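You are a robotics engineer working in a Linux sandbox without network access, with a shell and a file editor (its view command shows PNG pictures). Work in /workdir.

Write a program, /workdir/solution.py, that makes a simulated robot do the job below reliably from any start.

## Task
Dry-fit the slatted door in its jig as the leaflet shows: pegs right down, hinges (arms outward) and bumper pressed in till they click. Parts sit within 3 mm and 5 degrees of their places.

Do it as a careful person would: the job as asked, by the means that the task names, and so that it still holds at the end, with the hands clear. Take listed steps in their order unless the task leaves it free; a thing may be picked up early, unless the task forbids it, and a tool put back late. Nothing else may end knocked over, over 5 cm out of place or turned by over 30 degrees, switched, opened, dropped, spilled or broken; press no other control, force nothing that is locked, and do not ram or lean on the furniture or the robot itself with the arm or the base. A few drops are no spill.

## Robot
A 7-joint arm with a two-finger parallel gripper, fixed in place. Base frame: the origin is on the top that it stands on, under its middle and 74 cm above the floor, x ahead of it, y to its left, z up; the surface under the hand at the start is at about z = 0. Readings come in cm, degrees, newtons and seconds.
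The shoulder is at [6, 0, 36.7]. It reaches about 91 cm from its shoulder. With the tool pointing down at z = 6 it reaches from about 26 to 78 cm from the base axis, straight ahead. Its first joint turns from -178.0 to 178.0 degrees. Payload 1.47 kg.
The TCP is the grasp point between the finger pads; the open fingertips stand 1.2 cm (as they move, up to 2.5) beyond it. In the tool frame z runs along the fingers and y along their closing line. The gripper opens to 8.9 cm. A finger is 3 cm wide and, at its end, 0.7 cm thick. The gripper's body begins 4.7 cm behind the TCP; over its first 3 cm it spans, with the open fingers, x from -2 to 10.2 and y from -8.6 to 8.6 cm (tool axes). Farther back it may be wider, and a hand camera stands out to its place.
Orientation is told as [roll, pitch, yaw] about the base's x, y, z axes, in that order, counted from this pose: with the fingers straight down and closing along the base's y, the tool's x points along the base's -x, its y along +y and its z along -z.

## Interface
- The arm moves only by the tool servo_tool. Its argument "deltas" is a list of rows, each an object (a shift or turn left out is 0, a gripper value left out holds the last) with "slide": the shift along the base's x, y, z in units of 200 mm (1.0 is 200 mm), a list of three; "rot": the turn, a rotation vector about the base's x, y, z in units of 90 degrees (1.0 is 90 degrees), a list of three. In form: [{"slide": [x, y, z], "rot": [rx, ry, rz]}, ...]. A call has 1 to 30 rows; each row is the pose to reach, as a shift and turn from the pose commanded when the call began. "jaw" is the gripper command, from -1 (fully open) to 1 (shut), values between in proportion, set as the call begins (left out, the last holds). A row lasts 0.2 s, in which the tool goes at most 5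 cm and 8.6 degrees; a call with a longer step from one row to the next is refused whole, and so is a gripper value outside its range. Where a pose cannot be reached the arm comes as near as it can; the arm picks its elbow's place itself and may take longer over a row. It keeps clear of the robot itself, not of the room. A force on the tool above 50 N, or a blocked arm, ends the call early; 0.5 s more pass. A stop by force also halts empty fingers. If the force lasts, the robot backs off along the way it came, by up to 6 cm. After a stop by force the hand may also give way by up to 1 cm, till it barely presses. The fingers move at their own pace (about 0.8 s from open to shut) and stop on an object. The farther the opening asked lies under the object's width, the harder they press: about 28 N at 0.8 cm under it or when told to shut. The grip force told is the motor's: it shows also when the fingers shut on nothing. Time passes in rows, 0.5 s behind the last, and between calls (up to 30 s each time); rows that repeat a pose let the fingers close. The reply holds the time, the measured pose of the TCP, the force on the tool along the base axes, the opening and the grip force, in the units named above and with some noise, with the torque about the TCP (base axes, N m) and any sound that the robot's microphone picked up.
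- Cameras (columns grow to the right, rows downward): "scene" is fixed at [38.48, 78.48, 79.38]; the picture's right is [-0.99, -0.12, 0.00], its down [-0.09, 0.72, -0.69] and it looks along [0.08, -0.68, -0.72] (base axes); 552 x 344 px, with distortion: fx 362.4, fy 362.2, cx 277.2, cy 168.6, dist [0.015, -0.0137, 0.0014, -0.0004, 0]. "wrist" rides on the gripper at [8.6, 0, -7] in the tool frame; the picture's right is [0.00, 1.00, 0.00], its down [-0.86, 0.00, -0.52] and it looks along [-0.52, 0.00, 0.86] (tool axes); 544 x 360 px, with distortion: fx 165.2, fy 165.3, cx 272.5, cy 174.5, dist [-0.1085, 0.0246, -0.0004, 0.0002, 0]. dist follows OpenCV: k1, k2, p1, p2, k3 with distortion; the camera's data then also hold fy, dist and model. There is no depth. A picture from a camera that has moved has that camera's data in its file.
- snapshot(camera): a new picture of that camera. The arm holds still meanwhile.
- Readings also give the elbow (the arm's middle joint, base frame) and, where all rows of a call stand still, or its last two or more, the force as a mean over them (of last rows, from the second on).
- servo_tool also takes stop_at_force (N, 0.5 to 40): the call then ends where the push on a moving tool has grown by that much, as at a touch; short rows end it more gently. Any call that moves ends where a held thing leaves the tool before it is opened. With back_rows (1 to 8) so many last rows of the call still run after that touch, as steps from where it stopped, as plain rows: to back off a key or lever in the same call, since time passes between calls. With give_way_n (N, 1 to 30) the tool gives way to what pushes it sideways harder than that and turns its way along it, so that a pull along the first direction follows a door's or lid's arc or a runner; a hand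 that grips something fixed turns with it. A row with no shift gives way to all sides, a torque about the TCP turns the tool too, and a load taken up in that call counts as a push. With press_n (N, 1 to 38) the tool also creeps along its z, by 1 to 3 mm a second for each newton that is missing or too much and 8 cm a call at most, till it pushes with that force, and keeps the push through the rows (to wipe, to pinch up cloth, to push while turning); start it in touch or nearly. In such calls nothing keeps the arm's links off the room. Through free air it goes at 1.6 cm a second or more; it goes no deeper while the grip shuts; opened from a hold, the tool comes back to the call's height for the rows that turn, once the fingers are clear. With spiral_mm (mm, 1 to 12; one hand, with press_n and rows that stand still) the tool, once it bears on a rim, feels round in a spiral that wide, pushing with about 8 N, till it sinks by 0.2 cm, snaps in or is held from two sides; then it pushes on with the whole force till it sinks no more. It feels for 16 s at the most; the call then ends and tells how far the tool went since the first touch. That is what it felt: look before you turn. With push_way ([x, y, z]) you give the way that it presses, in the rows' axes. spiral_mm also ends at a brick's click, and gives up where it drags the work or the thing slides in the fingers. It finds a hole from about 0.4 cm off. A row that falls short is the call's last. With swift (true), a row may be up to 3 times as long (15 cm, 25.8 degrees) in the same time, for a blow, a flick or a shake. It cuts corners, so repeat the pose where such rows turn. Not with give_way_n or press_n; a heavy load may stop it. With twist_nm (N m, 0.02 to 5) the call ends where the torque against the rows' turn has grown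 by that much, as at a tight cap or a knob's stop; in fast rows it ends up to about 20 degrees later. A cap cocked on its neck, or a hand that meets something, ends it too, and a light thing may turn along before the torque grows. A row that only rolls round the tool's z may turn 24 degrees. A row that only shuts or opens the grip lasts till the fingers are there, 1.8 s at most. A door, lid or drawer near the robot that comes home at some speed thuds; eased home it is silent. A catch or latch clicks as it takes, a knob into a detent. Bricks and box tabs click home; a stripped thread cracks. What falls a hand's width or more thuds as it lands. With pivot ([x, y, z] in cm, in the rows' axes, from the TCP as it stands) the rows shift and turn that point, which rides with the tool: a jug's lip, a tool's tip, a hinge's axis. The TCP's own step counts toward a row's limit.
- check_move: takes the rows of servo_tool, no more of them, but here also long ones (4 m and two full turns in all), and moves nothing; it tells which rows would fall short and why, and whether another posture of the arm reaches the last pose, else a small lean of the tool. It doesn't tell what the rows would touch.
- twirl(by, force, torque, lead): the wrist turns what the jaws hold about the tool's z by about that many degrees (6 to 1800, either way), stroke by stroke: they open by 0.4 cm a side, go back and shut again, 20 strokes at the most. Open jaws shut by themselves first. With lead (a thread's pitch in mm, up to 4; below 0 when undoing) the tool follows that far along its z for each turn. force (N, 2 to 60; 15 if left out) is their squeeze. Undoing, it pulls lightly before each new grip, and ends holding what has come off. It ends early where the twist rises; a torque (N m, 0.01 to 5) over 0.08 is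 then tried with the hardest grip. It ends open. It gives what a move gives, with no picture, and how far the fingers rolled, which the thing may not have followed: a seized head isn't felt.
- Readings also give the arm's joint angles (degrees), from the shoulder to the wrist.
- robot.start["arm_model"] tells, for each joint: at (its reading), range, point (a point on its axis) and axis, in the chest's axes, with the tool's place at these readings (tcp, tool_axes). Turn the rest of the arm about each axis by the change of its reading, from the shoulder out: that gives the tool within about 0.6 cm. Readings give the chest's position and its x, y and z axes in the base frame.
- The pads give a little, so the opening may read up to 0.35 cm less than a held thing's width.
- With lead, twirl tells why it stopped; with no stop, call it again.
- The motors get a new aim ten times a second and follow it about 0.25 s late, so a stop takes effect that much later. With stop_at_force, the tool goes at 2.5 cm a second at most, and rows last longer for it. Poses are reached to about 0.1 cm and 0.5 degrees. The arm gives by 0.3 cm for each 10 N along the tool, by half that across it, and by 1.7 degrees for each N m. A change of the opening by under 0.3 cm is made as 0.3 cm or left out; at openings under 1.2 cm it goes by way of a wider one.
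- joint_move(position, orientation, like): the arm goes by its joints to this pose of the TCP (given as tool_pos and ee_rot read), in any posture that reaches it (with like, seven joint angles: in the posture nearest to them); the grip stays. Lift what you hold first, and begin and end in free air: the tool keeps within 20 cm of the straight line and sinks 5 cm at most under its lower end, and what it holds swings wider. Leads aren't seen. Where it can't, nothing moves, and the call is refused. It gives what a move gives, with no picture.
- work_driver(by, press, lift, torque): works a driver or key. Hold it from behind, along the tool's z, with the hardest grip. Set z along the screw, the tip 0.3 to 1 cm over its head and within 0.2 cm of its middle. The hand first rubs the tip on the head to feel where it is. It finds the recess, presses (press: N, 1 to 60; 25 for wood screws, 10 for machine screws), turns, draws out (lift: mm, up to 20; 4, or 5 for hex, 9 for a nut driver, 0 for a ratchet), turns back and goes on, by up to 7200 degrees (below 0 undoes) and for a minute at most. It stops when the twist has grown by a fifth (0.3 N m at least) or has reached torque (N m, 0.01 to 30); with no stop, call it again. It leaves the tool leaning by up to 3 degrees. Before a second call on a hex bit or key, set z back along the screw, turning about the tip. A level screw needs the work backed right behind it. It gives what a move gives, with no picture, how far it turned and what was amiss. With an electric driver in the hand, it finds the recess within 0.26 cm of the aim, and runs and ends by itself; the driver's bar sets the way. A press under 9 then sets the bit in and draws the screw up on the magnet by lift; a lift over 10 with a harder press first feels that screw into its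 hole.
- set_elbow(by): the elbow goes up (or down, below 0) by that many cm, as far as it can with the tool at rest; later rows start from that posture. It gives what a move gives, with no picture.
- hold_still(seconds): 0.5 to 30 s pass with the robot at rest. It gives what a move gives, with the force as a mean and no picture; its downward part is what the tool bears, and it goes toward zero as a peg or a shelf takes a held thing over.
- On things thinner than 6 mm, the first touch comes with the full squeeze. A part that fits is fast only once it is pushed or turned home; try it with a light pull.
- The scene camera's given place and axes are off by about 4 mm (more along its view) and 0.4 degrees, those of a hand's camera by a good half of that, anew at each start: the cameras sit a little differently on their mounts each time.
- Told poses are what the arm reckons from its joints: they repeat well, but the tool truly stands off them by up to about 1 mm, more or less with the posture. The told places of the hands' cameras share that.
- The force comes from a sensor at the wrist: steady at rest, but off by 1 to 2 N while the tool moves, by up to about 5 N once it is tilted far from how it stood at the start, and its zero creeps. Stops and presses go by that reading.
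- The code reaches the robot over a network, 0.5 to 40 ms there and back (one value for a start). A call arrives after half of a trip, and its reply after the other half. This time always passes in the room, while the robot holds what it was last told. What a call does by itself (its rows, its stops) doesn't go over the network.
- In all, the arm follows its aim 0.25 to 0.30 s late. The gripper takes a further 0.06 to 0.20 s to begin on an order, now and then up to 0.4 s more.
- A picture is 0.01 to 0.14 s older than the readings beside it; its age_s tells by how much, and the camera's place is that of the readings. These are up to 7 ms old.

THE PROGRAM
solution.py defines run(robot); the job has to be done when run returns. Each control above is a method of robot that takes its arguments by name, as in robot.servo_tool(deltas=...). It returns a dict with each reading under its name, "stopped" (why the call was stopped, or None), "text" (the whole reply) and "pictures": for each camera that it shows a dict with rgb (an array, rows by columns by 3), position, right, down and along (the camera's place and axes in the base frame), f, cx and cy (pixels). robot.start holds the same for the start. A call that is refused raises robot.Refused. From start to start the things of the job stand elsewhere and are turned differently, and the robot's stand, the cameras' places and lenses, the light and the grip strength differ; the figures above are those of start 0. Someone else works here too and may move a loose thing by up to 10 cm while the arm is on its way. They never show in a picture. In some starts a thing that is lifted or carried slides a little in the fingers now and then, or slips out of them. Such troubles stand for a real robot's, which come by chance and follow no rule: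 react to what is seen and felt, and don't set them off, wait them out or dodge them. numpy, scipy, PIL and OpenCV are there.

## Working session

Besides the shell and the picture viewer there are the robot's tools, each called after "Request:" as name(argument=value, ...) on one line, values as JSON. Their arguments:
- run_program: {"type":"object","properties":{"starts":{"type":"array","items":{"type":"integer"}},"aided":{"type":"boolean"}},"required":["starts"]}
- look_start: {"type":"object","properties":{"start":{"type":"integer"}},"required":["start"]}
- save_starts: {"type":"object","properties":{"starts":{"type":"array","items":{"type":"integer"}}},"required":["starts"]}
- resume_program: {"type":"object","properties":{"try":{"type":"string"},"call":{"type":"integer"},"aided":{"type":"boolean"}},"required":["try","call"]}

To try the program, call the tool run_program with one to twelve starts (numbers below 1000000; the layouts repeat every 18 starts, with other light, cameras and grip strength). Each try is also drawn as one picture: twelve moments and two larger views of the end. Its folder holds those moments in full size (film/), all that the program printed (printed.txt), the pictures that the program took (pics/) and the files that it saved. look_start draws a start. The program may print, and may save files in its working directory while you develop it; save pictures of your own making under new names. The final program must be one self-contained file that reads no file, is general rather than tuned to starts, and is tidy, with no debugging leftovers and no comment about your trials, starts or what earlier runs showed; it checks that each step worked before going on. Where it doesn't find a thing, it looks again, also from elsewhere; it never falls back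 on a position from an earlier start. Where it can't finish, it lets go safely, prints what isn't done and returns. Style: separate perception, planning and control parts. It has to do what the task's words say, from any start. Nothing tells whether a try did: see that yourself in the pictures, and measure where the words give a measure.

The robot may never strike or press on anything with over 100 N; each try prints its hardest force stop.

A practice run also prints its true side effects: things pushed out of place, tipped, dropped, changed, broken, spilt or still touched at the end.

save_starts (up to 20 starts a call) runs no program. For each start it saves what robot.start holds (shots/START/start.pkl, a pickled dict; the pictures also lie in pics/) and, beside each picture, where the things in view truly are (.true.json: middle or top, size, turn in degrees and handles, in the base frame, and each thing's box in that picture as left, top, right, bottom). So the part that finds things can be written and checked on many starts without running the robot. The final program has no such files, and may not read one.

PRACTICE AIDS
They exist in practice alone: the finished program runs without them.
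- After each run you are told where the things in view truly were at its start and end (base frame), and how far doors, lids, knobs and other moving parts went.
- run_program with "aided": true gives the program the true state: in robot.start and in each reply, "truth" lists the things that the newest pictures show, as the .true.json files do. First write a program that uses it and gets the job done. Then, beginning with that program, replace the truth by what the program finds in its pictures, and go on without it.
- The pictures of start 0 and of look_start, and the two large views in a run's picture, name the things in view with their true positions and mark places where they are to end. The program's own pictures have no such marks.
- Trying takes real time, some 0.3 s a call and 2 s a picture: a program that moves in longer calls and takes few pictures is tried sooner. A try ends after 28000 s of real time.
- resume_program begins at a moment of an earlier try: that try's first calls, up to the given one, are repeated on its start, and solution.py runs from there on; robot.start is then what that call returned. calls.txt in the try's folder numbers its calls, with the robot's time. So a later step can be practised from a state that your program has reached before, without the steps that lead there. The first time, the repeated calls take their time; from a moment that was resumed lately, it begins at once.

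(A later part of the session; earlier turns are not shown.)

```bash
cd /workdir; cat src/30_bench.py src/65_scout.py
```

```text
# ======================================================================================
# Perception: the kinds of parts, their seats in the jig, and what is on the bench
# ======================================================================================

# Stretches of the bench in the jig's frame: x0, x1, y0, y1.
FRAME_SIDE, SLAT_SIDE, JIG_TOP = (-60, -14, -20, 18), (14, 56, -24, 19), (-14, 14, -24, 20)


def resting(shape, attitude):
    """The shape in this attitude on the ground, with its middle over the origin."""
    x, y, _ = apply(attitude, shape.middle)
    return shift(-x, -y, -apply(attitude, shape.cloud)[:, 2].min()) @ attitude


def lying(shape, roll, middle):
    """The shape on its side, rolled about its z axis, with its middle as low as it gets."""
    poses = (resting(shape, turn(Y, tilt) @ turn(Z, roll)) for tilt in range(72, 109, 3))
    return min(poses, key=lambda pose: apply(pose, middle)[2])


class Kind:
    """A kind of part. It is sought in its sockets on the slat board, then in its rests, spun in steps;
    a sighting counts from the score trust on. entry is how far above its seat it may first touch."""

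    def __init__(self, name, shape, count, home, rests, spin, trust, entry, sockets=()):
        self.name, self.shape, self.count, self.home = name, shape, count, home
        self.rests = [resting(shape, rest) for rest in rests]
        self.beds = [rest for rest in self.rests[1:] if 70 < lean(rest[:3, 2]) < 92]
        self.leanings = [resting(shape, turn(Y, tip) @ rest) for rest in self.rests[1:] for tip in either_way(22)]
        self.spin, self.trust, self.entry, self.sockets = spin, trust, entry, sockets
        self.is_small = bool(sockets)


HINGE_STILES = Kind("hinge stile", HINGE_STILE, 1, FRAME_SIDE, [UPRIGHT], 2, 0.38, 0.62)
BUMPER_STILES = Kind("bumper stile", BUMPER_STILE, 1, FRAME_SIDE, [UPRIGHT], 2, 0.38, 0.62)
RAILS = Kind("rail", RAIL, 2, FRAME_SIDE, [UPRIGHT], 2, 0.4, 0.9)
SLATS = Kind("slat", SLAT, 5, SLAT_SIDE, [UPRIGHT], 3, 0.42, 1.2)
PEGS = Kind("peg", PEG, 4, SLAT_SIDE, [UPRIGHT, turn(Y, 90)], 12, 0.28, 1.8,
            [shift(x, -4.5, 3.0) for x in (-10, -6, -2, 2)])
HINGES = Kind("hinge", HINGE, 2, SLAT_SIDE,
              [UPRIGHT] + [lying(HINGE, roll, (-0.2, 0, 1.8)) for roll in range(0, 360, 30)], 10, 0.36, 0.95,
              [shift(x, -11.5, 2.5) for x in (-7.5, 1.5)])
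BUMPERS = Kind("bumper", BUMPER, 1, SLAT_SIDE, [turn(Y, tilt) for tilt in (0, 63, 90, 180)], 20, 0.3, 0.9,
               [shift(9, -11.5, 2.5)])
KINDS = (HINGE_STILES, BUMPER_STILES, RAILS, SLATS, PEGS, HINGES, BUMPERS)
LOOKALIKES = {HINGE_STILES: BUMPER_STILE, BUMPER_STILES: HINGE_STILE}


class Part(Body):
    """A part as last seen. A vague one has been seen from too far to tell how it lies."""

    def __init__(self, kind, pose):
        super().__init__(kind.shape, pose)
        self.kind, self.score, self.seat = kind, 0.0, None
        self.is_level = self.is_vague = False

    @property
    def middle(self):
        return apply(self.pose, self.shape.middle)


class Seat:
    """Where a part belongs in the jig. It follows its bearers: (seat, spot in the jig's frame)."""

    def __init__(self, kind, drawn, bearers=()):
        self.kind, self.drawn, self.bearers = kind, drawn, bearers
        self.part, self.clicked = None, False

    @property
    def is_open(self):
        return not self.part and all(seat.part for seat, _ in self.bearers)

    def pose(self, jig):
        step = np.zeros(6)
        if self.bearers and all(seat.part for seat, _ in self.bearers):
            drawn = np.array([spot for _, spot in self.bearers], float)
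            truly = np.array([apply(inverse(jig.pose) @ seat.part.pose @ inverse(seat.drawn), spot)
                              for seat, spot in self.bearers])
            step[:2] = (truly - drawn).mean(0)[:2]
            if not self.kind.shape.is_round:
                step[5] = np.radians(wrap(heading(truly[1] - truly[0]) - heading(drawn[1] - drawn[0])))
        return jig.pose @ moved(self.drawn, step)

    def holds(self, part, jig):
        """Whether the part, as last seen, sits here. A small one may still stand proud."""
        pose = self.pose(jig)
        if not self.kind.is_small:
            return part.shape.apart(part.pose, pose) < 0.4
        spun = abs(np.degrees(difference(part.pose, pose)[5]))
        return part.shape.apart(part.pose, pose) < 0.7 and (part.shape.is_round or spun < 3.5)

    def book(self, part, jig):
        pose = self.pose(jig)
        twin = min(part.shape.twins, key=lambda twin: gap(part.pose @ twin, pose)[1])
        part.pose, part.seat, self.part = pose if self.kind.is_small else part.pose @ twin, self, part

    def clear(self):
        self.part.seat = self.part = None


def leaflet_steps():
    """The seats in the leaflet's order."""
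    left = Seat(HINGE_STILES, shift(-9.5, 0, 2.9))
    right = Seat(BUMPER_STILES, shift(9.5, 0, 2.9) @ HALF_TURN)
    rails = {y: Seat(RAILS, shift(0, y, 2.9), [(left, (-9.5, y, 2.9)), (right, (9.5, y, 2.9))])
             for y in (13.75, -13.75)}
    pegs = [Seat(PEGS, shift(x, y, 3.8), [(stile, (x, y, 2.9)), (rails[y], (x, y, 3.8))])
            for y in rails for x, stile in ((-9.5, left), (9.5, right))]
    slats = [Seat(SLATS, shift(0, y, 3.18), [(left, (-7.5, y, 3.8)), (right, (7.5, y, 3.8))]) for y in SLAT_ROWS]
    hinges = [Seat(HINGES, shift(-10.2, y, 3.8), [(left, (-10.2, y + end, 3.8)) for end in (-1, 1)])
              for y in (7.8, -7.8)]
    bumper = Seat(BUMPERS, shift(10.1, 0, 3.8), [(right, (10.1, 0, 3.8))])
    return [left, right, *rails.values(), *pegs, *slats, *hinges, bumper]


class Bench:
    """The jig, the boards and the parts, as last seen. origin is where the jig stood at first."""

    def __init__(self):
        self.stand, self.jig, self.boards, self.parts = Body(ROBOT_STAND, np.eye(4)), None, [], []
        self.seats, self.origin, self.jig_in_doubt = leaflet_steps(), None, False

    @property
    def fixtures(self):
        return [self.jig, *self.boards]

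    @property
    def bodies(self):
        return [self.stand, *self.fixtures, *self.parts]

    @property
    def door(self):
        """The wooden parts that are in their seats."""
        return [part for part in self.parts if part.seat and not part.kind.is_small]

    @property
    def landmarks(self):
        """What stands still and shows sharp edges."""
        return [body for body in self.fixtures if body.shape is not FRAME_BOARD] + self.door

    def sockets(self, kind):
        """The poses at which something holds a part of the kind: on the slat board, and in the jig."""
        return ([board.pose @ socket for board in self.boards if board.shape is SLAT_BOARD for socket in kind.sockets]
                + [seat.pose(self.jig) for seat in self.seats if seat.kind is kind and seat.is_open])

    def at(self, x, y, z=0.0):
        return apply(self.jig.pose, (x, y, z))

    def around(self, point, reach):
        """The stretch of the bench within reach of a point."""
        x, y, _ = apply(inverse(self.jig.pose), point)
        return x - reach, x + reach, y - reach, y + reach

    def loose(self, kind):
        return [part for part in self.parts if part.kind is kind and not part.seat]

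    def missing(self, kind):
        return kind.count - sum(part.kind is kind for part in self.parts)

    def room(self, points, but=()):
        """How far each point stays from the table, the leaflet (it leans back behind the jig) and all else."""
        _, y, z = apply(inverse(self.origin), points).T
        result = np.minimum(z, np.maximum((21.8 - y) * 0.866 + z * 0.5, z - 27))
        middle = points.mean(0)
        reach = np.linalg.norm(points - middle, axis=1).max() + 3
        for body in self.bodies:
            if body not in but and body.distance(middle[None], 0)[0] < reach:
                result = np.minimum(result, body.distance(points))
        return result

    def ground(self, spots):
        """The height of what a part would lie on, at these spots in the jig's frame."""
        points = apply(self.jig.pose, np.c_[spots.reshape(-1, 2), np.zeros(spots.size // 2)])
        heights = np.zeros(len(points))
        for height in (1.2, 2.0, 2.55, 3.8):
            for body in self.fixtures + [part for part in self.parts if part.seat]:
                heights[body.distance(points + (height - 0.3) * Z, 0) < 0] = height
        return heights.reshape(spots.shape[:-1])

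    def masks(self, views):
        """For each view, the pixels that the known things do not explain. Something may lie on the door."""
        whole = [part for part in self.parts if part not in self.door]
        return [view.clear(whole, self.fixtures + self.door) for view in views]

    def rate(self, part, views, masks=None):
        """How well the views bear the part out at its pose, from 0 to 1."""
        others = [body for body in self.bodies if body is not part]
        borne = support(part, views, others, masks)
        if part.kind in LOOKALIKES and support(Body(LOOKALIKES[part.kind], part.pose), views, others, masks) > borne:
            return 0.0
        if part.kind is BUMPERS and borne > 0.2:
            borne *= (stands_out(part, views, others) / 0.75) ** 2
        return borne * np.sqrt(colour_match(part, views, others))

    def rests_soundly(self, part):
        """Whether the part lies before the leaflet's stand, and neither floats nor sticks in something."""
        room = self.room(apply(part.pose, part.shape.cloud), [part])
        return apply(inverse(self.origin), part.middle)[1] < 19 and room.min() < 0.5 and np.mean(room < -0.3) < 0.1

    def level(self, part, views):
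        """Sets the part squarely on what is under it, in one of its rests, if the views fit that as well."""
        part.pose = max((part.pose @ twin for twin in part.shape.twins), key=lambda pose: round(pose[2, 2], 3))
        local, others = inverse(self.jig.pose) @ part.pose, [body for body in self.bodies if body is not part]
        tilt, (x, y, _) = lean(local[:3, 2]), apply(local, part.shape.middle)
        floor, poses = self.ground(apply(local, part.shape.cloud)[:, :2]).max(), []
        if tilt < 20:
            holes = [inverse(self.jig.pose) @ pose for pose in self.sockets(part.kind)]
            heights = [hole[2, 3] for hole in holes if np.linalg.norm(hole[:3, 3] - local[:3, 3]) < 0.7]
            poses = [frame(local[:3, 0], Z, (*local[:2, 3], [*heights, floor + part.kind.rests[0][2, 3]][0]))]
        elif part.shape.is_round:
            poses = [shift(x, y, floor) @ turn(Z, heading(local[:3, 2])) @ rest for rest in part.kind.rests
                     if abs(lean(rest[:3, 2]) - tilt) < 17]
        best, part.is_level = 0.86 * support(part, views, others), False
        for pose in poses:
            trial = Part(part.kind, self.jig.pose @ pose)
            if abs(trial.middle[2] - part.middle[2]) < (0.6 if tilt < 20 else 0.35):
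                fit(trial, views, FLAT, (3, 2), others)
                borne = support(trial, views, others)
                if borne > best:
                    best, part.pose, part.is_level = borne, trial.pose, True

    def refit(self, part, views, belief=spread(0.3, 0.3, 5, 5)):
        """Follows a known part into new views. Returns whether they show it."""
        before = part.pose
        fit(part, views, FLAT if part.is_level else belief, (4, 3, 2), self.bodies)
        part.score = self.rate(part, views)
        if part.score < 0.9 * part.kind.trust:
            part.pose = before
        return part.pose is not before

    def jig_support(self, views):
        """How well the views bear out the jig together with the door in it."""
        bodies = [self.jig, *self.door]
        weights = [sum(len(view.outline(body, self.bodies)[0]) for view in views) + 1e-3 for body in bodies]
        return np.average([support(body, views, self.bodies) for body in bodies], weights=weights)

    def follow_jig(self, views):
        """Sets the jig, and the parts in it, to where the views show it."""
        def put(pose):
            carry([self.jig, *(part for part in self.parts if part.seat)], pose)

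        def settle(pose):
            put(pose)
            fit(self.jig, views, spread(1.5, 1e-4, 1e-4, 4), (5, 3, 2), self.bodies,
                [part for part in self.parts if part.seat])
            return self.jig_support(views), self.jig.pose

        before = self.jig.pose
        trials = [settle(before)]
        if trials[0][0] < 0.42:
            jig = find_fixture(JIG, views, before, (-12, 12, -12, 12), np.arange(-30, 31, 2))
            trials += [settle(jig.pose)] if jig else []
        _, pose = max(trials, key=lambda trial: trial[0])
        log('review', [round(float(t[0]), 2) for t in trials], ps(inverse(self.origin) @ pose), '%.2f' % JIG.apart(pose, before))  #dev
        put(pose if JIG.apart(pose, before) > 0.18 else before)
        for view in views:
            register(view, self.landmarks, self.bodies)
        for part in self.door:
            fit(part, views, spread(0.03, 0.01, 0.02, 0.2), (3, 2), self.bodies)
        for seat in self.seats:
            if seat.part and seat.kind.is_small:
                seat.part.pose = seat.pose(self.jig)
        self.jig_in_doubt = False

    def candidates(self, kind, views, limits, count, close=False, leaning=False):
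        """The likeliest parts of a kind in a stretch, besides the known ones; best first.
        Close up they may be several poses of one thing."""
        def apart(pose, other):
            if close:
                return shape.apart(pose, other) > min(2.5, 0.5 * shape.radius)
            return np.linalg.norm(apply(pose, shape.middle) - apply(other, shape.middle)) > min(3, shape.radius)

        shape = kind.shape
        chart = Chart(views, self.masks(views), self.jig.pose, limits, 0.1 + 0.6 * shape.step, shape.radius)
        spins = np.arange(0, 180 if len(shape.twins) > 1 else 360, kind.spin)
        found = []
        rests, overhang = (kind.leanings, 0.75) if leaning else (kind.rests, 0.3)
        for _, pose in chart.search(shape, rests, spins, count, apart, self.ground, overhang):
            part = Part(kind, pose)
            fit(part, views, spread(1, 0.5, 10, 10), (4, 3, 2), self.bodies)
            if self.rests_soundly(part):
                part.score, part.is_vague = self.rate(part, views, chart.masks), kind.is_small and not close
                found.append(part)
        return sorted(found, key=lambda part: -part.score)

    def polish(self, part, views):
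        """Fits a part afresh from poses around its own, for as long as that improves it."""
        about, masks = shift(*part.shape.middle), self.masks(views)
        if part.shape.is_round:
            nudges = [turn(axis, angle) for axis in (X, Y) for angle in either_way(20, 90)]
            nudges += [turn(X, 180), shift(z=0.3), shift(z=-0.3)]
        else:
            nudges = [turn(axis, angle) for axis, size in ((X, 8), (Y, 8), (Z, 12), (Z, 24)) for angle in (size, -size)]
        nudges = [about @ nudge @ inverse(about) for nudge in nudges]
        for _ in range(4):
            trials = [Part(part.kind, part.pose @ nudge) for nudge in [UPRIGHT, *nudges]]
            for trial in trials:
                fit(trial, views, spread(1, 1, 20, 20), (6, 4, 3, 2), self.bodies)
                trial.score = self.rate(trial, views, masks) * self.rests_soundly(trial)
            best = max(trials, key=lambda trial: trial.score)
            if best.score < part.score + 0.01:
                return
            part.pose, part.score = best.pose, best.score

    def in_sockets(self, kind, views):
        """The parts of a kind that the views show standing in their sockets."""
        found = []
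        for socket in self.sockets(kind):
            part = Part(kind, socket)
            if all(np.linalg.norm(other.middle - part.middle) > 1 for other in self.parts):
                fit(part, views, spread(0.08, 0.02, 0.03, 5), (3, 2), self.bodies)
                part.score = self.rate(part, views)
                found.append(part)
        return found

    def best_near(self, kind, views, point, reach):
        """The likeliest poses of a part of the kind that close views show around a point; best first.
        A small part that does not show in any of its rests may lean on something."""
        found = [part for part in self.in_sockets(kind, views) if np.linalg.norm(part.middle - point) < reach]
        limits, close = self.around(point, reach), reach < 6
        for leaning in (False, True) if kind.is_small and reach < 5 else (False,):
            more = self.candidates(kind, views, limits, 16 if kind.is_small else 6, close, leaning)
            found += more
            if all(part.score < 1.6 * kind.trust for part in found):
                for part in more[:3]:
                    self.polish(part, views)
            if any(part.score > 1.2 * kind.trust for part in found):
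                break
        return sorted(found, key=lambda part: -part.score)

    def adopt(self, found, views, share=1.0):
        """Takes in, while any are missing, the found parts that score this share of their trust."""
        new = []
        for part in found:
            alone = all(other.distance(apply(part.pose, part.shape.cloud)).min() > -0.25
                        and np.linalg.norm(other.middle - part.middle) > 0.8 for other in self.parts if not other.seat)
            if self.missing(part.kind) and part.score > share * part.kind.trust and alone:
                self.level(part, views)
                self.parts.append(part)
                new.append(part)
        return new

    def adopt_neighbours(self, part, views):
        """Takes in the missing small parts that close views of a part show beside it."""
        for kind in KINDS:
            if kind.is_small and self.missing(kind):
                self.adopt(self.best_near(kind, views, part.middle, 5.9)[:1], views, 1.15)


# ======================================================================================
# Control: going about and looking
# ======================================================================================

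# Places in the jig's frame to look at, and from how high, for each side of the bench.
STATIONS = {FRAME_SIDE: [(-24, 3, 22), (-28, -3, 22), (-40, 3, 22), (-42, -3, 22)],
            SLAT_SIDE: [(28, 6, 20), (32, 4, 20), (22, -10, 16), (22, -14, 16), (36, -14, 16), (36, -10, 16)],
            JIG_TOP: [(0, 8, 20), (0, -10, 20), (0, -2, 22)]}


class Scout:
    """Takes the hand about, and keeps the bench up to date with what its camera shows.
    blanks are the sightings that a close look has not borne out."""

    def __init__(self, arm, bench, planner):
        self.arm, self.bench, self.planner = arm, bench, planner
        self.blanks = []

    def travel(self, goal, part=None):
        """Takes the tool to the goal, clear of everything; part is in the hand."""
        arm, joints = self.arm, self.planner.kinematics.posture(goal)
        if joints is None:
            raise Setback("a pose is out of reach")
        held, grip = part and inverse(arm.aim) @ part.pose, arm.opening
        elbow = self.planner.kinematics.chain(joints)[1][3, 2]
        twisting = max(lean(-end[:3, 2]) for end in (arm.aim, goal)) > 35 and gap(arm.aim, goal)[1] > 25
        for attempt in range(3):
            if twisting or attempt:
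                self._swing(goal if attempt < 2 else None, joints)
            if part:
                part.pose = arm.aim @ held
            path = self.planner.path(arm.joints, arm.aim, goal, joints, arm.opening, part)
            arrived = arm.opening > grip - 0.6 and arm.follow(path, 2.5 if part else 3.5)
            if part and (arm.opening < grip - 0.6 or "left the tool" in str(arm.stopped)):
                raise Setback(f"the {part.kind.name} slipped out")
            if arrived and arm.elbow < elbow - 5:
                arm.raise_elbow()
                log('elbow', arm.joints.round(), joints.round(), arm.elbow, elbow)  #dev
            if arrived and (part or arm.elbow > elbow - 15 and np.abs(arm.joints - joints)[4:].max() < 90):
                return
            log('travel trouble', arrived, arm.stopped, arm.joints.round(), joints.round())  #dev
        raise Setback("the arm did not get there")

    def _swing(self, goal=None, posture=None):
        """Rises, and goes by the joints to high over the goal, near its posture, or else to over the jig."""
        arm, kinematics = self.arm, self.planner.kinematics
        arm.follow(self.planner.ascent(arm.aim, 24))
        middle = self.bench.at(0, -6, 32)
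        home = tool_pose(middle, heading(-kinematics.outward(middle)))
        ends = [(home, kinematics.posture(home))]
        if goal is not None:
            above = self.planner.ascent(goal, 22)[-1]
            ends = [(above, kinematics.solve(above, posture)), (above, kinematics.posture(above)), *ends]
        for end, joints in ends:
            if joints is not None and kinematics.slack(joints) > -8 and arm.repose(end, joints):
                return
            log('no swing', joints, arm.stopped)  #dev

    def view(self):
        view = self.arm.view()
        register(view, self.bench.landmarks, self.bench.bodies)
        return view

    def look(self, point, height, earlier=(), take=None):
        """A new view of a point, unlike the earlier ones, in a list; empty if there is no way to it."""
        tool = self.planner.lookout(point, height, self.arm.aim, earlier)
        if tool is None:
            return []
        if self.arm.opening < 8:
            self.arm.grip(FULLY_OPEN)
        self.travel(tool)
        return [(take or self.view)()]

    def tour(self, side, take=None):
        views = []
        for x, y, height in STATIONS[side]:
            views += self.look(self.bench.at(x, y, 2), height, views[-1:], take)
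        return views

    def find_jig(self):
        """Finds the jig in the scene camera's picture; if the arm is in the way, it moves aside."""
        arm = self.arm
        arm.line(raised(arm.aim, max(0, 36 - arm.aim[2, 3])))
        for swing in (0, 35, -70):
            arm.line(turn(Z, swing) @ arm.aim)
            view = arm.view("scene")
            jig = find_fixture(JIG, [view], np.eye(4), (-20, 85, -75, 75), np.arange(0, 360, 4), 0.8)
            log('jig in scene', jig and ps(jig.pose), jig and '%.2f %.2f' % (support(jig, [view]), colour_match(jig, [view])))  #dev
            if jig and support(jig, [view]) > 0.35 and colour_match(jig, [view]) > 0.4:
                self.bench.jig, self.bench.origin = jig, jig.pose
                return
        raise Setback("the jig is not to be seen")

    def survey(self):
        """Finds the jig, the boards and the parts, and how the hand's camera sits and tints."""
        bench, mount, views, sightings = self.bench, self.arm.mounts["wrist"], [], []
        self.find_jig()
        self._swing()
        for _ in range(3):
            views += self.look(bench.at(0, 0, 2), 22, views, self.arm.view)
        for view in views:
            jig = find_fixture(JIG, [view], bench.jig.pose, (-6, 6, -6, 6), np.arange(-4, 5))
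            if jig:
                fit(jig, [view], spread(1, 0.5, 0.6, 2), (5, 3, 2))
                log('jig seen', ps(jig.pose), '%.2f %.2f' % (support(jig, [view]), colour_match(jig, [view])))  #dev
                if support(jig, [view]) > 0.35:
                    sightings.append((view, bench.jig, measure_edges(view, jig, [], 2)))
        if len(sightings) < 2:
            raise Setback("the jig is not where it seemed")
        calibrate(mount, [bench.jig], sightings, (60, 30, 10, 5, 3, 1, 1))
        pad = apply(bench.jig.pose, patch(-6, 6, -10, 10, 2.6))
        mount.grey = np.median(np.concatenate([tint(colours_at(view, pad[view.sees(pad)])) for view in views]), axis=0)
        toured = self._tour_boards()
        for reach in (4, 2):
            sightings = [(view, body, measure_edges(view, body, bench.bodies, reach))
                         for view in sum(toured.values(), views) for body in bench.landmarks]
            calibrate(mount, bench.landmarks, sightings, (2, 1, 0.7))
        bench.origin = bench.jig.pose
        self._find_parts(toured)

    def review(self):
        """Looks the jig over, in case it has been shifted. Returns the views."""
        views = self.tour(JIG_TOP, self.arm.view)
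        self.bench.follow_jig(views)
        return views

    def survey_again(self):
        """Forgets all that is loose and finds it afresh."""
        self.review()
        self._find_parts(self._tour_boards())

    def _tour_boards(self):
        """Goes over both sides of the jig, forgets the loose parts and finds the boards. Returns each side's views."""
        toured = {side: self.tour(side, self.arm.view) for side in (SLAT_SIDE, FRAME_SIDE)}
        self.bench.parts = [part for part in self.bench.parts if part.seat]
        for shape, side in ((SLAT_BOARD, SLAT_SIDE), (FRAME_BOARD, FRAME_SIDE)):
            self._find_board(shape, toured[side])
        return toured

    def _find_board(self, shape, views):
        bench, x = self.bench, 30 if shape is SLAT_BOARD else -32
        board = find_fixture(shape, views, bench.origin, (x - 11, x + 11, -11, 11), np.arange(-12, 13, 2),
                             others=[bench.jig, *bench.parts])
        bench.boards = [each for each in (*bench.boards, board) if each and (each is board or each.shape is not shape)]

    def _find_parts(self, toured):
        """The stiles and rails hide most of their board's edges, so it is found afresh once they are known."""
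        bench = self.bench
        for view in sum(toured.values(), []):
            register(view, bench.landmarks, bench.bodies)
        for kind in (HINGE_STILES, BUMPER_STILES, RAILS):
            self._take_stock(kind, toured[FRAME_SIDE], FRAME_SIDE)
        self._find_board(FRAME_BOARD, toured[FRAME_SIDE])
        for kind in KINDS:
            self._take_stock(kind, toured[kind.home], kind.home)
        report(self)  #dev

    def _take_stock(self, kind, views, limits, spare=5):
        """Adds the missing parts of a kind that the views show plainly; returns the doubtful sightings."""
        bench = self.bench
        bench.adopt(bench.in_sockets(kind, views), views)
        if not bench.missing(kind):
            return []
        found = bench.candidates(kind, views, limits, spare + bench.missing(kind))
        log('stock', kind.name, brief(bench, found))  #dev
        sure = bench.adopt(found, views, 1.25 if kind.is_small else 1)
        return [part for part in found if part not in sure and part.score > 0.25 * kind.trust]

    def inspect(self, kind, point, *reaches):
        """Looks closely for a part of the kind, within growing reaches of a point; adds and returns it, or None."""
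        bench, views = self.bench, []
        for _ in range(3 if kind.is_small else 2):
            views += self.look(point, 13 if kind.is_small else 20, views)
        for reach in reaches if views else ():
            found = bench.best_near(kind, views, point, reach)
            if kind.is_small and found and found[0].is_vague and found[0].score < kind.trust:
                found = bench.best_near(kind, views, found[0].middle, 3.5)
            log('inspect', kind.name, brief(bench, found[:3]))  #dev
            snap(kind.name, views, found[:1], bench)  #dev
            for part in bench.adopt(found[:1], views):
                if kind.is_small and lean(part.pose[:3, 2]) > 25:
                    bench.adopt_neighbours(part, views)
                return part
        return None

    def find_again(self, part):
        """Forgets where the part was and looks for it around there. Returns it afresh, or None."""
        self.bench.parts.remove(part)
        point = np.minimum(part.middle, (np.inf, np.inf, 5))
        return self.inspect(part.kind, point, *(3.5, 14)[not part.kind.is_small:])

    def search(self, kind):
        """Goes over the whole bench, the kind's own side first, till it has found one more of the kind."""
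        def promise(part):
            return part.score / 2 ** sum(blank.kind is kind and np.linalg.norm(blank.middle - part.middle) < 4
                                         for blank in self.blanks)

        for side in sorted(STATIONS, key=lambda side: (side != kind.home, side != JIG_TOP)):
            missing = self.bench.missing(kind)
            doubtful = self._take_stock(kind, self.tour(side), side, 12)
            if self.bench.missing(kind) < missing:
                return
            for _ in doubtful[:4]:
                part = max(doubtful, key=promise)
                doubtful.remove(part)
                if self.inspect(kind, part.middle, 3 + 0.3 * kind.shape.radius):
                    return
                self.blanks.append(part)
        raise Setback(f"no {kind.name} is to be seen")
```

```bash
cd /workdir; cat src/20_view.py src/25_search.py; cat fin.py mk.py
```

```text
# ======================================================================================
# Perception: pictures, and fitting shapes to their edges
# ======================================================================================

class Mount:
    """How a camera truly sits, relative to its told pose, and the tint in which it shows grey."""

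    def __init__(self):
        self.pose, self.grey = np.eye(4), np.array([0.02, -0.06])


def camera_pose(picture):
    return frame(picture["right"], picture["along"], picture["position"])


def hand_shadow(opening):
    """A solid that covers the hand as its own camera sees it."""
    tip, half = finger_reach(opening), opening / 2
    boxes = [(-4, 3.9, -9, 9, -14, -5.4)]
    for side in (-1, 1):
        boxes += [(-1.65, 1.65, side * (half - 0.08), side * (half + 0.85), tip - 4.5, tip + 0.15),
                  (-1.2, 1.2, side * half, side * (half + 1.45), tip - 4.5, tip - 0.6),
                  (-2, 2, side * min(half - 0.1, 1.5), side * (half + 2.2), -9, tip - 4.6),
                  (-2, 2, side * (half - 0.1), side * (half + 2.2), -9, tip - 3.5),
                  (-2, 2, side * half, side * 9, -9, tip - 4.6)]
    return Solid(boxes)


class View:
    """A picture with its camera. tool and opening are given for the camera on the hand.
    drift takes the poses that the arm reckoned for this picture to where they truly were."""

    def __init__(self, picture, mount, tool=None, opening=None):
        self.rgb, self.mount, self.tool, self.drift = picture["rgb"], mount, tool, np.eye(4)
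        self.told = camera_pose(picture)
        self.focal = np.array([picture["f"], picture.get("fy", picture["f"])])
        self.centre = np.array([picture["cx"], picture["cy"]])
        self.lens = np.array(picture.get("dist", np.zeros(5)), float)
        self.smooth = cv2.GaussianBlur(self.rgb.astype(np.float32), (0, 0), 0.7)
        self.slopes = [cv2.Sobel(self.smooth, -1, i, 1 - i, scale=1 / 8) for i in (1, 0)]
        self.light = cv2.GaussianBlur(self.smooth.mean(2), (0, 0), 2.5) + 40
        self.brightness = float(np.median(self.rgb[::4, ::4]))
        self.shadow = None if tool is None else hand_shadow(opening)

    @property
    def hand(self):
        return self.shadow and Body(self.shadow, self.drift @ self.tool)

    @property
    def pose(self):
        return self.drift @ self.told @ self.mount.pose

    @property
    def eye(self):
        return self.pose[:3, 3]

    def pixels_of_local(self, local):
        depth = np.maximum(local[..., 2], 1e-3)
        x, y = local[..., 0] / depth, local[..., 1] / depth
        k1, k2, p1, p2, k3 = self.lens
        r2 = np.minimum(x * x + y * y, 50)
        gain = 1 + r2 * (k1 + r2 * (k2 + r2 * k3))
        bent = np.stack([x * gain + 2 * p1 * x * y + p2 * (r2 + 2 * x * x),
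                         y * gain + p1 * (r2 + 2 * y * y) + 2 * p2 * x * y], -1)
        return bent * self.focal + self.centre

    def pixels(self, points):
        return self.pixels_of_local(apply(inverse(self.pose), points))

    def inside(self, pixels, margin=4):
        return ((pixels > margin) & (pixels < np.array(self.rgb.shape[1::-1]) - 1 - margin)).all(-1)

    def clear(self, parts=(), fixtures=()):
        """The mask of the pixels that show neither the hand, nor the parts, nor the fixtures' edges."""
        mask = np.zeros(self.rgb.shape[:2], np.uint8)
        mask[2:-2, 2:-2] = 1
        clouds = [apply(self.hand.pose, box_points(box, 1.5)) for box in self.shadow.boxes] if self.hand else []
        for part in parts:
            points = apply(part.pose, part.shape.points + 0.1 * part.shape.out)
            rank = np.argsort(part.shape.points[:, np.argmax(part.shape.high - part.shape.low)])
            clouds += [points[rank[int(a * len(rank)):int((a + 0.4) * len(rank))]] for a in (0, 0.2, 0.4, 0.6)]
        for cloud in clouds:
            local = apply(inverse(self.pose), cloud)
            pixels = self.pixels_of_local(local[local[:, 2] > 0.4 * np.linalg.norm(local, axis=1)])
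            if len(pixels):
                cv2.fillConvexPoly(mask, cv2.convexHull(np.round(pixels).astype(np.int32)), 0)
        for fixture in fixtures:
            points, pixels, normals, _ = self.outline(fixture)
            length = 0.6 * fixture.shape.step * self.focal[0] / np.linalg.norm(points - self.eye, axis=1)
            runs = normals[:, ::-1] * (1, -1) * length[:, None]
            cv2.polylines(mask, np.round(np.stack([pixels - runs, pixels + runs], 1)).astype(np.int32), False, 0, 3)
        return mask

    def sees(self, points, others=()):
        """Whether the points are in the picture and behind neither the hand nor the others."""
        seen = self.inside(self.pixels(points))
        for body in ([self.hand] if self.hand else []) + list(others):
            if seen.any():
                seen[seen] = ~body.hides(points[seen], self.eye)
        return seen

    def outline(self, body, others=()):
        """The body's visible edge points, their pixels, the edges' normals there and how telling they are."""
        points, along, out, telling = body.shape.edges(apply(inverse(body.pose), self.eye))
        axes = body.pose[:3, :3].T
        points, along, out = apply(body.pose, points), along @ axes, out @ axes
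        seen = self.sees(points + 0.06 * out, [other for other in others if other is not body])
        points, along, telling = points[seen], along[seen], telling[seen]
        pixels = self.pixels(points)
        run = self.pixels(points + 0.01 * along) - pixels
        across = np.linalg.norm(run, axis=1) > 0.002 * self.focal[0] / np.linalg.norm(points - self.eye, axis=1)
        return points[across], pixels[across], unit(run[across, ::-1] * (1, -1)), telling[across]

    def contrast(self, pixels, normals, offsets):
        """The strength of edges across the normals, at these offsets from the pixels."""
        spots = (pixels[:, None] + offsets[:, None] * normals[:, None]).astype(np.float32)
        dx, dy = (cv2.remap(slope, spots, None, cv2.INTER_CUBIC) for slope in self.slopes)
        nx, ny = normals[:, 0, None, None], normals[:, 1, None, None]
        power = ((dx * nx + dy * ny) ** 2 - (dx * ny - dy * nx) ** 2).mean(-1)
        return np.sqrt(np.maximum(power, 0)) / cv2.remap(self.light, pixels[:, None].astype(np.float32), None,
                                                         cv2.INTER_LINEAR, borderMode=cv2.BORDER_REPLICATE)

    def nearest_edges(self, pixels, normals, reach):
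        """The offset to the likeliest edge along each normal, and how clear it is (0 to 1)."""
        offsets = np.arange(-reach - 1, reach + 1.01, 0.5)
        strength = self.contrast(pixels, normals, offsets)
        inner = strength[:, 2:-2]
        peaks = (inner >= strength[:, 1:-3]) & (inner > strength[:, 3:-1])
        clear = inner ** 2 / (inner ** 2 + 0.025 ** 2)
        best = (peaks * clear * np.sqrt(inner) * np.exp(-(offsets[2:-2] / reach) ** 2 * 1.5)).argmax(1)
        rows = np.arange(len(pixels))
        before, at, after = (strength[rows, best + k] for k in (0, 2, 4))
        fine = np.clip(0.5 * (before - after) / np.minimum(before - 2 * at + after, -1e-6), -0.5, 0.5)
        return offsets[best + 2] + fine, clear[rows, best] * peaks[rows, best]


def crowded(pixels, normals, span=3.5):
    """Marks edge points that have another edge running alongside, too close to tell apart."""
    marks = np.zeros(len(pixels), bool)
    i, j = cKDTree(pixels).query_pairs(span + 1, output_type="ndarray").T
    across = np.abs(((pixels[i] - pixels[j]) * normals[i]).sum(1))
    close = (np.abs((normals[i] * normals[j]).sum(1)) > 0.97) & (across > 0.6) & (across < span)
    marks[i[close]] = marks[j[close]] = True
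    return marks


def measure_edges(view, body, others, reach):
    """Pairs the body's edges with the picture's: points in the body's frame, normals, targets, weights."""
    points, pixels, normals, telling = view.outline(body, others)
    if len(points) < 3:
        return None
    offsets, weights = view.nearest_edges(pixels, normals, reach)
    weights = weights * np.where(crowded(pixels, normals), 0.15, 1.0) * (telling > 0)
    return apply(inverse(body.pose), points), normals, (pixels * normals).sum(1) + offsets, weights


def edge_errors(view, body, pairs, pivot=None):
    """The pairs' errors in pixels, with their derivatives by the body's and by the camera's steps."""
    points, normals, targets, _ = pairs
    points = apply(body.pose, points)
    local = apply(inverse(view.pose), points)
    at = (view.pixels_of_local(local + 1e-3 * np.r_[np.zeros((1, 3)), np.eye(3)][:, None]) * normals).sum(-1)
    slope = (at[1:] - at[0]).T / 1e-3
    world = slope @ view.pose[:3, :3].T
    levers = points - (body.place if pivot is None else pivot)
    return targets - at[0], np.c_[world, np.cross(levers, world)], -np.c_[slope, np.cross(local, slope)]


def spread(across, up, tilt, spin):
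    """The stiffness of a belief in a pose, from its deviations in cm and degrees."""
    return np.diag(1 / np.array([across, across, up, *np.radians([tilt, tilt, spin])]) ** 2)


def least_squares(terms, scale, stiffness, offset):
    """One robust step. terms are (errors, derivatives, weights); offset is the way gone from the belief."""
    normal, pull = stiffness.copy(), -stiffness @ offset
    for errors, rows, weights in terms:
        weights = weights / (1 + (errors / scale) ** 2) ** 2 * min(1.0, 1 / scale) * 0.5
        normal += rows.T @ (rows * weights[:, None])
        pull += rows.T @ (errors * weights)
    return np.linalg.solve(normal, pull)


def carry(bodies, pose):
    """Takes the first body to the pose, and the others along with it."""
    motion = pose @ inverse(bodies[0].pose)
    for rider in bodies[1:]:
        rider.pose = motion @ rider.pose
    bodies[0].pose = pose


def fit(body, views, belief, reaches=(6, 3, 2), others=(), riders=()):
    """Moves the body, with what rides on it, till the edges lie on those of the views."""
    start, bodies = body.pose, [body, *riders]
    for reach in reaches:
        found = [(view, each, measure_edges(view, each, others, reach)) for view in views for each in bodies]
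        for scale in (0.6 * reach, 0.4 * reach, 0.3 * reach):
            terms = [(*edge_errors(view, each, pairs, body.place)[:2], pairs[3])
                     for view, each, pairs in found if pairs]
            carry(bodies, moved(body.pose, least_squares(terms, scale, belief, difference(body.pose, start))))


def register(view, landmarks, others):
    """Sets the view's drift so that it shows the landmarks where they are known to be."""
    reckoned, offset = view.told @ view.mount.pose, np.zeros(6)
    for reach in (3, 2):
        found = [(body, measure_edges(view, body, others, reach)) for body in landmarks]
        for scale in (0.5 * reach, 0.3 * reach):
            terms = [(*edge_errors(view, body, pairs)[::2], pairs[3]) for body, pairs in found if pairs]
            offset += least_squares(terms, scale, spread(0.03, 0.03, 0.04, 0.04), offset)
            view.drift = reckoned @ twist(offset) @ inverse(reckoned)


def calibrate(mount, bodies, sightings, scales):
    """Moves the mount, and bodies that stand on the table, to agree with the sightings: (view, body, pairs)."""
    starts = [frame(body.pose[:3, 0], Z, body.place * (1, 1, 0)) for body in bodies] + [np.eye(4)]
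    stiffness = block_diag(*[spread(2, 0.04, 0.12, 3)] * len(bodies), spread(0.3, 0.3, 0.3, 0.3))
    for scale in scales:
        terms = []
        for view, body, pairs in sightings:
            if pairs:
                errors, by_body, by_mount = edge_errors(view, body, pairs)
                rows = np.zeros((len(errors), len(starts), 6))
                rows[:, bodies.index(body)], rows[:, -1] = by_body, by_mount
                terms.append((errors, rows.reshape(len(errors), -1), pairs[3]))
        offset = np.concatenate([difference(each.pose, start) for each, start in zip([*bodies, mount], starts)])
        *steps, mount_step = least_squares(terms, scale, stiffness, offset).reshape(-1, 6)
        for body, step in zip(bodies, steps):
            body.pose = moved(body.pose, step)
        mount.pose = mount.pose @ twist(mount_step)


def lengthwise(headings, weights):
    """Marks the edges that run about the commonest way."""
    commonest = np.degrees(np.angle(np.sum(weights * np.exp(2j * np.radians(headings))))) / 2
    return np.abs(wrap(2 * (headings - commonest))) < 60


def balanced(along, across):
    """One score from those of a shape's lengthwise and other edges: mere parallel lines get little."""
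    return along ** 0.6 * across ** 0.4


def support(body, views, others=(), masks=None):
    """The share of the body's edges that the views bear out. Outside the masks an edge proves little."""
    totals, counts = np.zeros(2), np.ones(2)
    for k, view in enumerate(views):
        _, pixels, normals, telling = view.outline(body, others)
        if len(pixels) >= 3:
            offsets, clear = view.nearest_edges(pixels, normals, 2)
            borne = clear * np.exp(-(offsets / 1.3) ** 2)
            if masks:
                columns, rows = np.round(pixels).astype(int).T
                borne = np.where(masks[k][rows, columns], borne, 0.5 * borne)
            along = lengthwise(heading(normals.T), telling)
            groups = np.array([along, ~along]) * telling
            totals, counts = totals + groups @ borne, counts + groups.sum(1)
    return balanced(*(totals / counts))


# ======================================================================================
# Perception: searching a stretch of the bench for a shape
# ======================================================================================

UPRIGHT = np.eye(4)
FLAT = spread(1.5, 0.02, 0.03, 4)

# Log ratios red/green and blue/green against neutral grey, and their tolerance.
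COLOURS = {"grey": (-0.01, 0.0, 0.07), "fibre": (0.17, -0.24, 0.09), "red": (0.62, -0.07, 0.25),
           "oak": (0.17, -0.28, 0.11), "walnut": (0.27, -0.19, 0.1), "green": (-0.14, -0.09, 0.07),
           "beech": (0.37, -0.52, 0.15), "steel": (0.04, -0.06, 0.11), "black": (0.01, -0.02, 0.15)}


def tint(rgb):
    return np.log((rgb[..., ::2] + 4) / (rgb[..., 1:2] + 4))


def likeness(view, rgb, colour):
    """How well these pixels match a colour, from 0 to 1."""
    *wanted, tolerance = COLOURS[colour]
    match = np.exp(-0.5 * ((tint(rgb) - view.mount.grey - wanted) ** 2).sum(-1) / tolerance ** 2)
    if colour == "black":
        match = match / (1 + (rgb.mean(-1) / max(70, 0.75 * view.brightness)) ** 6)
    return match


def colours_at(view, points):
    return cv2.remap(view.smooth, view.pixels(points)[None].astype(np.float32), None, cv2.INTER_LINEAR)[0]


def colour_match(body, views, others=()):
    """How well the body's faces show their colours in the views, from 0 to 1."""
    shares = []
    for colour, points in body.shape.paint:
        points, found = apply(body.pose, points), []
        for view in views:
            seen = view.sees(points, [other for other in others if other is not body])
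            if seen.any():
                found.append(likeness(view, colours_at(view, points[seen]), colour))
        if found:
            shares.append(np.concatenate(found).mean())
    return float(np.mean(shares)) if shares else 0.0


def stands_out(body, views, others=()):
    """How well colour alone tells the pixels inside a round body's outline from those around it, from 0 to 1."""
    shares, middle = [], apply(body.pose, body.shape.middle)
    for view in views:
        inside, window = np.zeros((2, *view.rgb.shape[:2]), np.uint8)
        for cylinder in body.shape.rounds:
            points = apply(body.pose, Solid(rounds=[cylinder]).skin(0.2))
            points = points[view.sees(points + 0.1 * unit(view.eye - points), others)]
            if len(points):
                hull = cv2.convexHull(np.round(16 * view.pixels(points)).astype(np.int32))
                cv2.fillConvexPoly(inside, hull, 1, shift=4)
        size = 1.3 * body.shape.radius * view.focal[0] / np.linalg.norm(middle - view.eye)
        cv2.circle(window, np.round(view.pixels(middle)).astype(int).tolist(), int(size), 1, -1)
        window = window * view.clear() > 0
        rgb, labels = view.smooth[window], inside[window].astype(float)
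        if 20 < labels.sum() < len(labels) - 20:
            looks = np.c_[np.log(rgb.mean(1) + 8), 3 * tint(rgb)]
            guesses = labels[cKDTree(looks).query(looks, 16)[1][:, 1:]].mean(1)
            shares.append(1 - np.mean((guesses - labels) ** 2) / labels.var())
    return max(0.0, float(np.mean(shares))) if shares else 0.0


def bare_table(spots):
    return np.zeros(spots.shape[:-1])


class Chart:
    """What the views show of a level stretch of the bench besides the known things, as maps at any height."""

    def __init__(self, views, masks, origin, limits, cell, margin):
        self.views, self.masks, self.origin, self.cell = views, masks, origin, cell
        self.border = int(margin / cell) + 2
        self.xs, self.ys = (np.arange(a - self.border * cell, b + self.border * cell, cell)
                            for a, b in np.reshape(limits, (2, 2)))
        self.layer = max(0.4, 1.5 * cell)
        self._flat, self._maps = {}, {}

    def _flattened(self, level):
        if level not in self._flat:
            grid = apply(self.origin, np.stack(np.broadcast_arrays(self.xs, self.ys[:, None], level * self.layer), -1))
            self._flat[level] = []
            for view, mask in zip(self.views, self.masks):
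                pixels = view.pixels(grid).astype(np.float32)
                clear = cv2.remap(mask, pixels, None, cv2.INTER_NEAREST) > 0
                rates = [np.linalg.norm(np.gradient(pixels, axis=k), axis=-1) for k in (0, 1)]
                rate = np.sqrt(rates[0] * rates[1]) + 1e-6
                if clear.any():
                    blur = max(0.1, 0.4 * float(np.percentile(rate[clear], 70)) - 0.4)
                    rgb = cv2.remap(cv2.GaussianBlur(view.smooth, (0, 0), blur), pixels, None, cv2.INTER_LINEAR,
                                    borderMode=cv2.BORDER_REPLICATE)
                    self._flat[level].append((view, rgb, np.minimum(rate, 1), clear * rate))
        return self._flat[level]

    def _blend(self, level, measure):
        """The views' mean, which counts for less where only one of them shows the place."""
        flat = self._flattened(level)
        weights = [weight for *_, weight in flat] + [np.full((len(self.ys), len(self.xs)), 1e-3)]
        total = np.sum(weights, axis=0) + 0.6 * np.max(weights, axis=0)
        return sum(measure(view, rgb, rate) * weight for view, rgb, rate, weight in flat) / total

    @staticmethod
    def _edge_field(_, rgb, rate):
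        dx, dy = (cv2.Sobel(rgb, -1, i, 1 - i, scale=1 / 8) for i in (1, 0))
        light = cv2.GaussianBlur(rgb.mean(2), (0, 0), 2) + 40
        field = ((dx + 1j * dy) ** 2).mean(2) / (light * rate) ** 2
        return field / (np.abs(field) + 0.03 ** 2)

    def map(self, level, what):
        """The map of a colour, or of edges that run in one of twelve directions."""
        if (level, what) not in self._maps:
            if what in COLOURS:
                values = self._blend(level, lambda view, rgb, rate: likeness(view, rgb, what))
            elif what == "edges":
                values = self._blend(level, self._edge_field)
            else:
                values = np.maximum(-(self.map(level, "edges") * np.exp(-2j * np.pi * what / 12)).real, 0)
            self._maps[level, what] = values.astype(np.complex64 if what == "edges" else np.float32)
        return self._maps[level, what]

    def _mean_at(self, points, kinds, window):
        """For each place in the window, the mean of the maps at these points around it."""
        left, top, width, height = window
        spots = np.round(points / (self.cell, self.cell, self.layer)).astype(int) + (left, top, 0)
        spots = {(*spot, kind) for spot, kind in zip(spots.tolist(), kinds)}
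        total = np.zeros((height, width), np.float32)
        for i, j, level, kind in spots:
            total += self.map(level, kind)[j:j + height, i:i + width]
        return total / max(len(spots), 1)

    def _floors(self, ground, slack):
        """The heights to lie on, each with its window and the places in it that are near that height."""
        inner = slice(self.border, -self.border)
        heights = ground(np.stack(np.meshgrid(self.xs[inner], self.ys[inner]), -1))
        for height in np.unique(heights):
            places = cv2.dilate((heights == height).astype(np.uint8), np.ones((2 * int(slack / self.cell) + 1,) * 2))
            left, top, across, down = cv2.boundingRect(places)
            window = left + self.border, top + self.border, across, down
            yield height, window, places[top:top + down, left:left + across]

    def search(self, shape, rests, spins, count, apart, ground=bare_table, overhang=0.3):
        """The best poses of the shape, lying on the ground in one of the rests, spun by one of the angles.
        Its middle may be off the ground that bears it by the share overhang of its radius."""
        found = []
        for (height, window, places), rest in itertools.product(self._floors(ground, overhang * shape.radius), rests):
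            points, along, _, telling = shape.edges(apply(inverse(rest), (0, 0, 1e3)))
            along = along @ rest[:3, :3].T
            chosen = np.flatnonzero((np.abs(along[:, 2]) < 0.8) & (telling > 0))[::max(1, len(points) // 200)]
            points, headings = points[chosen], heading(along[chosen].T)
            group = lengthwise(headings, 1)
            for spin in spins[:1] if shape.is_round and abs(rest[2, 2]) > 0.9 else spins:
                pose = turn(Z, spin) @ raised(rest, height)
                ways = np.round((headings + spin) / 15).astype(int) % 12
                edges = [self._mean_at(apply(pose, points[some]), ways[some].tolist(), window)
                         for some in (group, ~group)]
                colours = [self._mean_at(apply(pose, spots), itertools.repeat(colour), window)
                           for colour, spots in shape.paint]
                score = balanced(*edges) * (0.1 + np.mean(colours, axis=0)) * places
                peaks = np.argwhere((score == cv2.dilate(score, np.ones((7, 7), np.uint8))) & (score > 0.02))
                for j, i in peaks[np.argsort(-score[tuple(peaks.T)])[:count]]:
                    place = shift(self.xs[i + window[0]], self.ys[j + window[1]])
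                    found.append((score[j, i], self.origin @ place @ pose))
        best = []
        for score, pose in sorted(found, key=lambda entry: -entry[0])[:200 * count]:
            if len(best) < count and all(apart(pose, other) for _, other in best):
                best.append((score, pose))
        return best


def find_fixture(shape, views, origin, limits, spins, cell=0.25, others=()):
    """The likeliest pose of a flat shape that stands on the table, as a body; None if there is no sign of it.
    The others may hide some of it."""
    chart = Chart(views, [view.clear(others) for view in views], origin, limits, cell, shape.radius)
    found = chart.search(shape, [UPRIGHT], spins, 8 if others else 4, lambda a, b: shape.apart(a, b) > 3 * cell)
    bodies = [Body(shape, pose) for _, pose in found]
    for body in bodies:
        fit(body, views, FLAT, (5, 3, 2), others)
    return max(bodies, key=lambda body: support(body, views, others) * colour_match(body, views, others), default=None)


"""Builds the final solution.py (to argv[1] or solution.py) and lints it."""
import glob,ast,sys,re,collections
parts=[]
for f in sorted(glob.glob('/workdir/src/*.py')):
    s=''.join(l for l in open(f) if not l.rstrip().endswith('#dev'))
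    parts.append(s.strip('\n'))
s='\n\n\n'.join(parts)+'\n'
s=re.sub(r'\n{4,}','\n\n\n',s)
open(sys.argv[1] if len(sys.argv)>1 else '/workdir/solution.py','w').write(s)
t=ast.parse(s)
for i,l in enumerate(s.split('\n'),1):
    if len(l)>120: print('long',i,len(l),l.strip()[:70])
words=collections.Counter(re.findall(r'[A-Za-z_]\w*',s))
for n in ast.walk(t):
    if isinstance(n,(ast.FunctionDef,ast.ClassDef)) and words[n.name]<2 and not n.name.startswith('__'): print('unused',n.name)
    if isinstance(n,ast.FunctionDef):
        st={x.id for x in ast.walk(n) if isinstance(x,ast.Name) and isinstance(x.ctx,ast.Store)}|{a.arg for a in n.args.args}
        ld={x.id for x in ast.walk(n) if isinstance(x,ast.Name) and isinstance(x.ctx,ast.Load)}
        if st-ld-{'_','self'}: print('unused local',n.name,st-ld-{'_','self'})
    if isinstance(n,ast.Attribute) and isinstance(n.ctx,ast.Store) and not any(isinstance(x,ast.Attribute) and isinstance(x.ctx,ast.Load) and x.attr==n.attr for x in ast.walk(t)): print('unread attr',n.attr)
import builtins
defd={x.id for x in ast.walk(t) if isinstance(x,ast.Name) and isinstance(x.ctx,ast.Store)}|{x.name for x in ast.walk(t) if isinstance(x,(ast.FunctionDef,ast.ClassDef,ast.ExceptHandler))}|{x.arg for x in ast.walk(t) if isinstance(x,ast.arg)}|{a.asname or a.name for x in ast.walk(t) if isinstance(x,(ast.Import,ast.ImportFrom)) for a in x.names}|set(dir(builtins))
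print('undefined',{x.id for x in ast.walk(t) if isinstance(x,ast.Name)}-defd, len(s.split('\n')),'lines')
for n in t.body:
    if isinstance(n,ast.Assign):
        for x in ast.walk(n.targets[0]):
            if isinstance(x,ast.Name) and words[x.id]<2: print('unused global',x.id)
"""mk.py [run call] [python statements appended]"""
import sys,glob,pickle,base64
s=''.join(open(f).read() for f in sorted(glob.glob('/workdir/src/*.py')))+open('/workdir/x_dev.py').read()
a=sys.argv[1:]
if len(a)>1 and a[1].isdigit():
    st=pickle.load(open(glob.glob('/workdir/runs/%s*'%a[0])[0]+'/s%04d.pkl'%int(a[1]),'rb')); st['call']=int(a[1])
    s+='RESUME = %r\n'%base64.b64encode(pickle.dumps(st)).decode(); a=a[2:]
s+='\n'.join(a)+'\n'
compile(s,'s','exec'); open('/workdir/solution.py','w').write(s)
```

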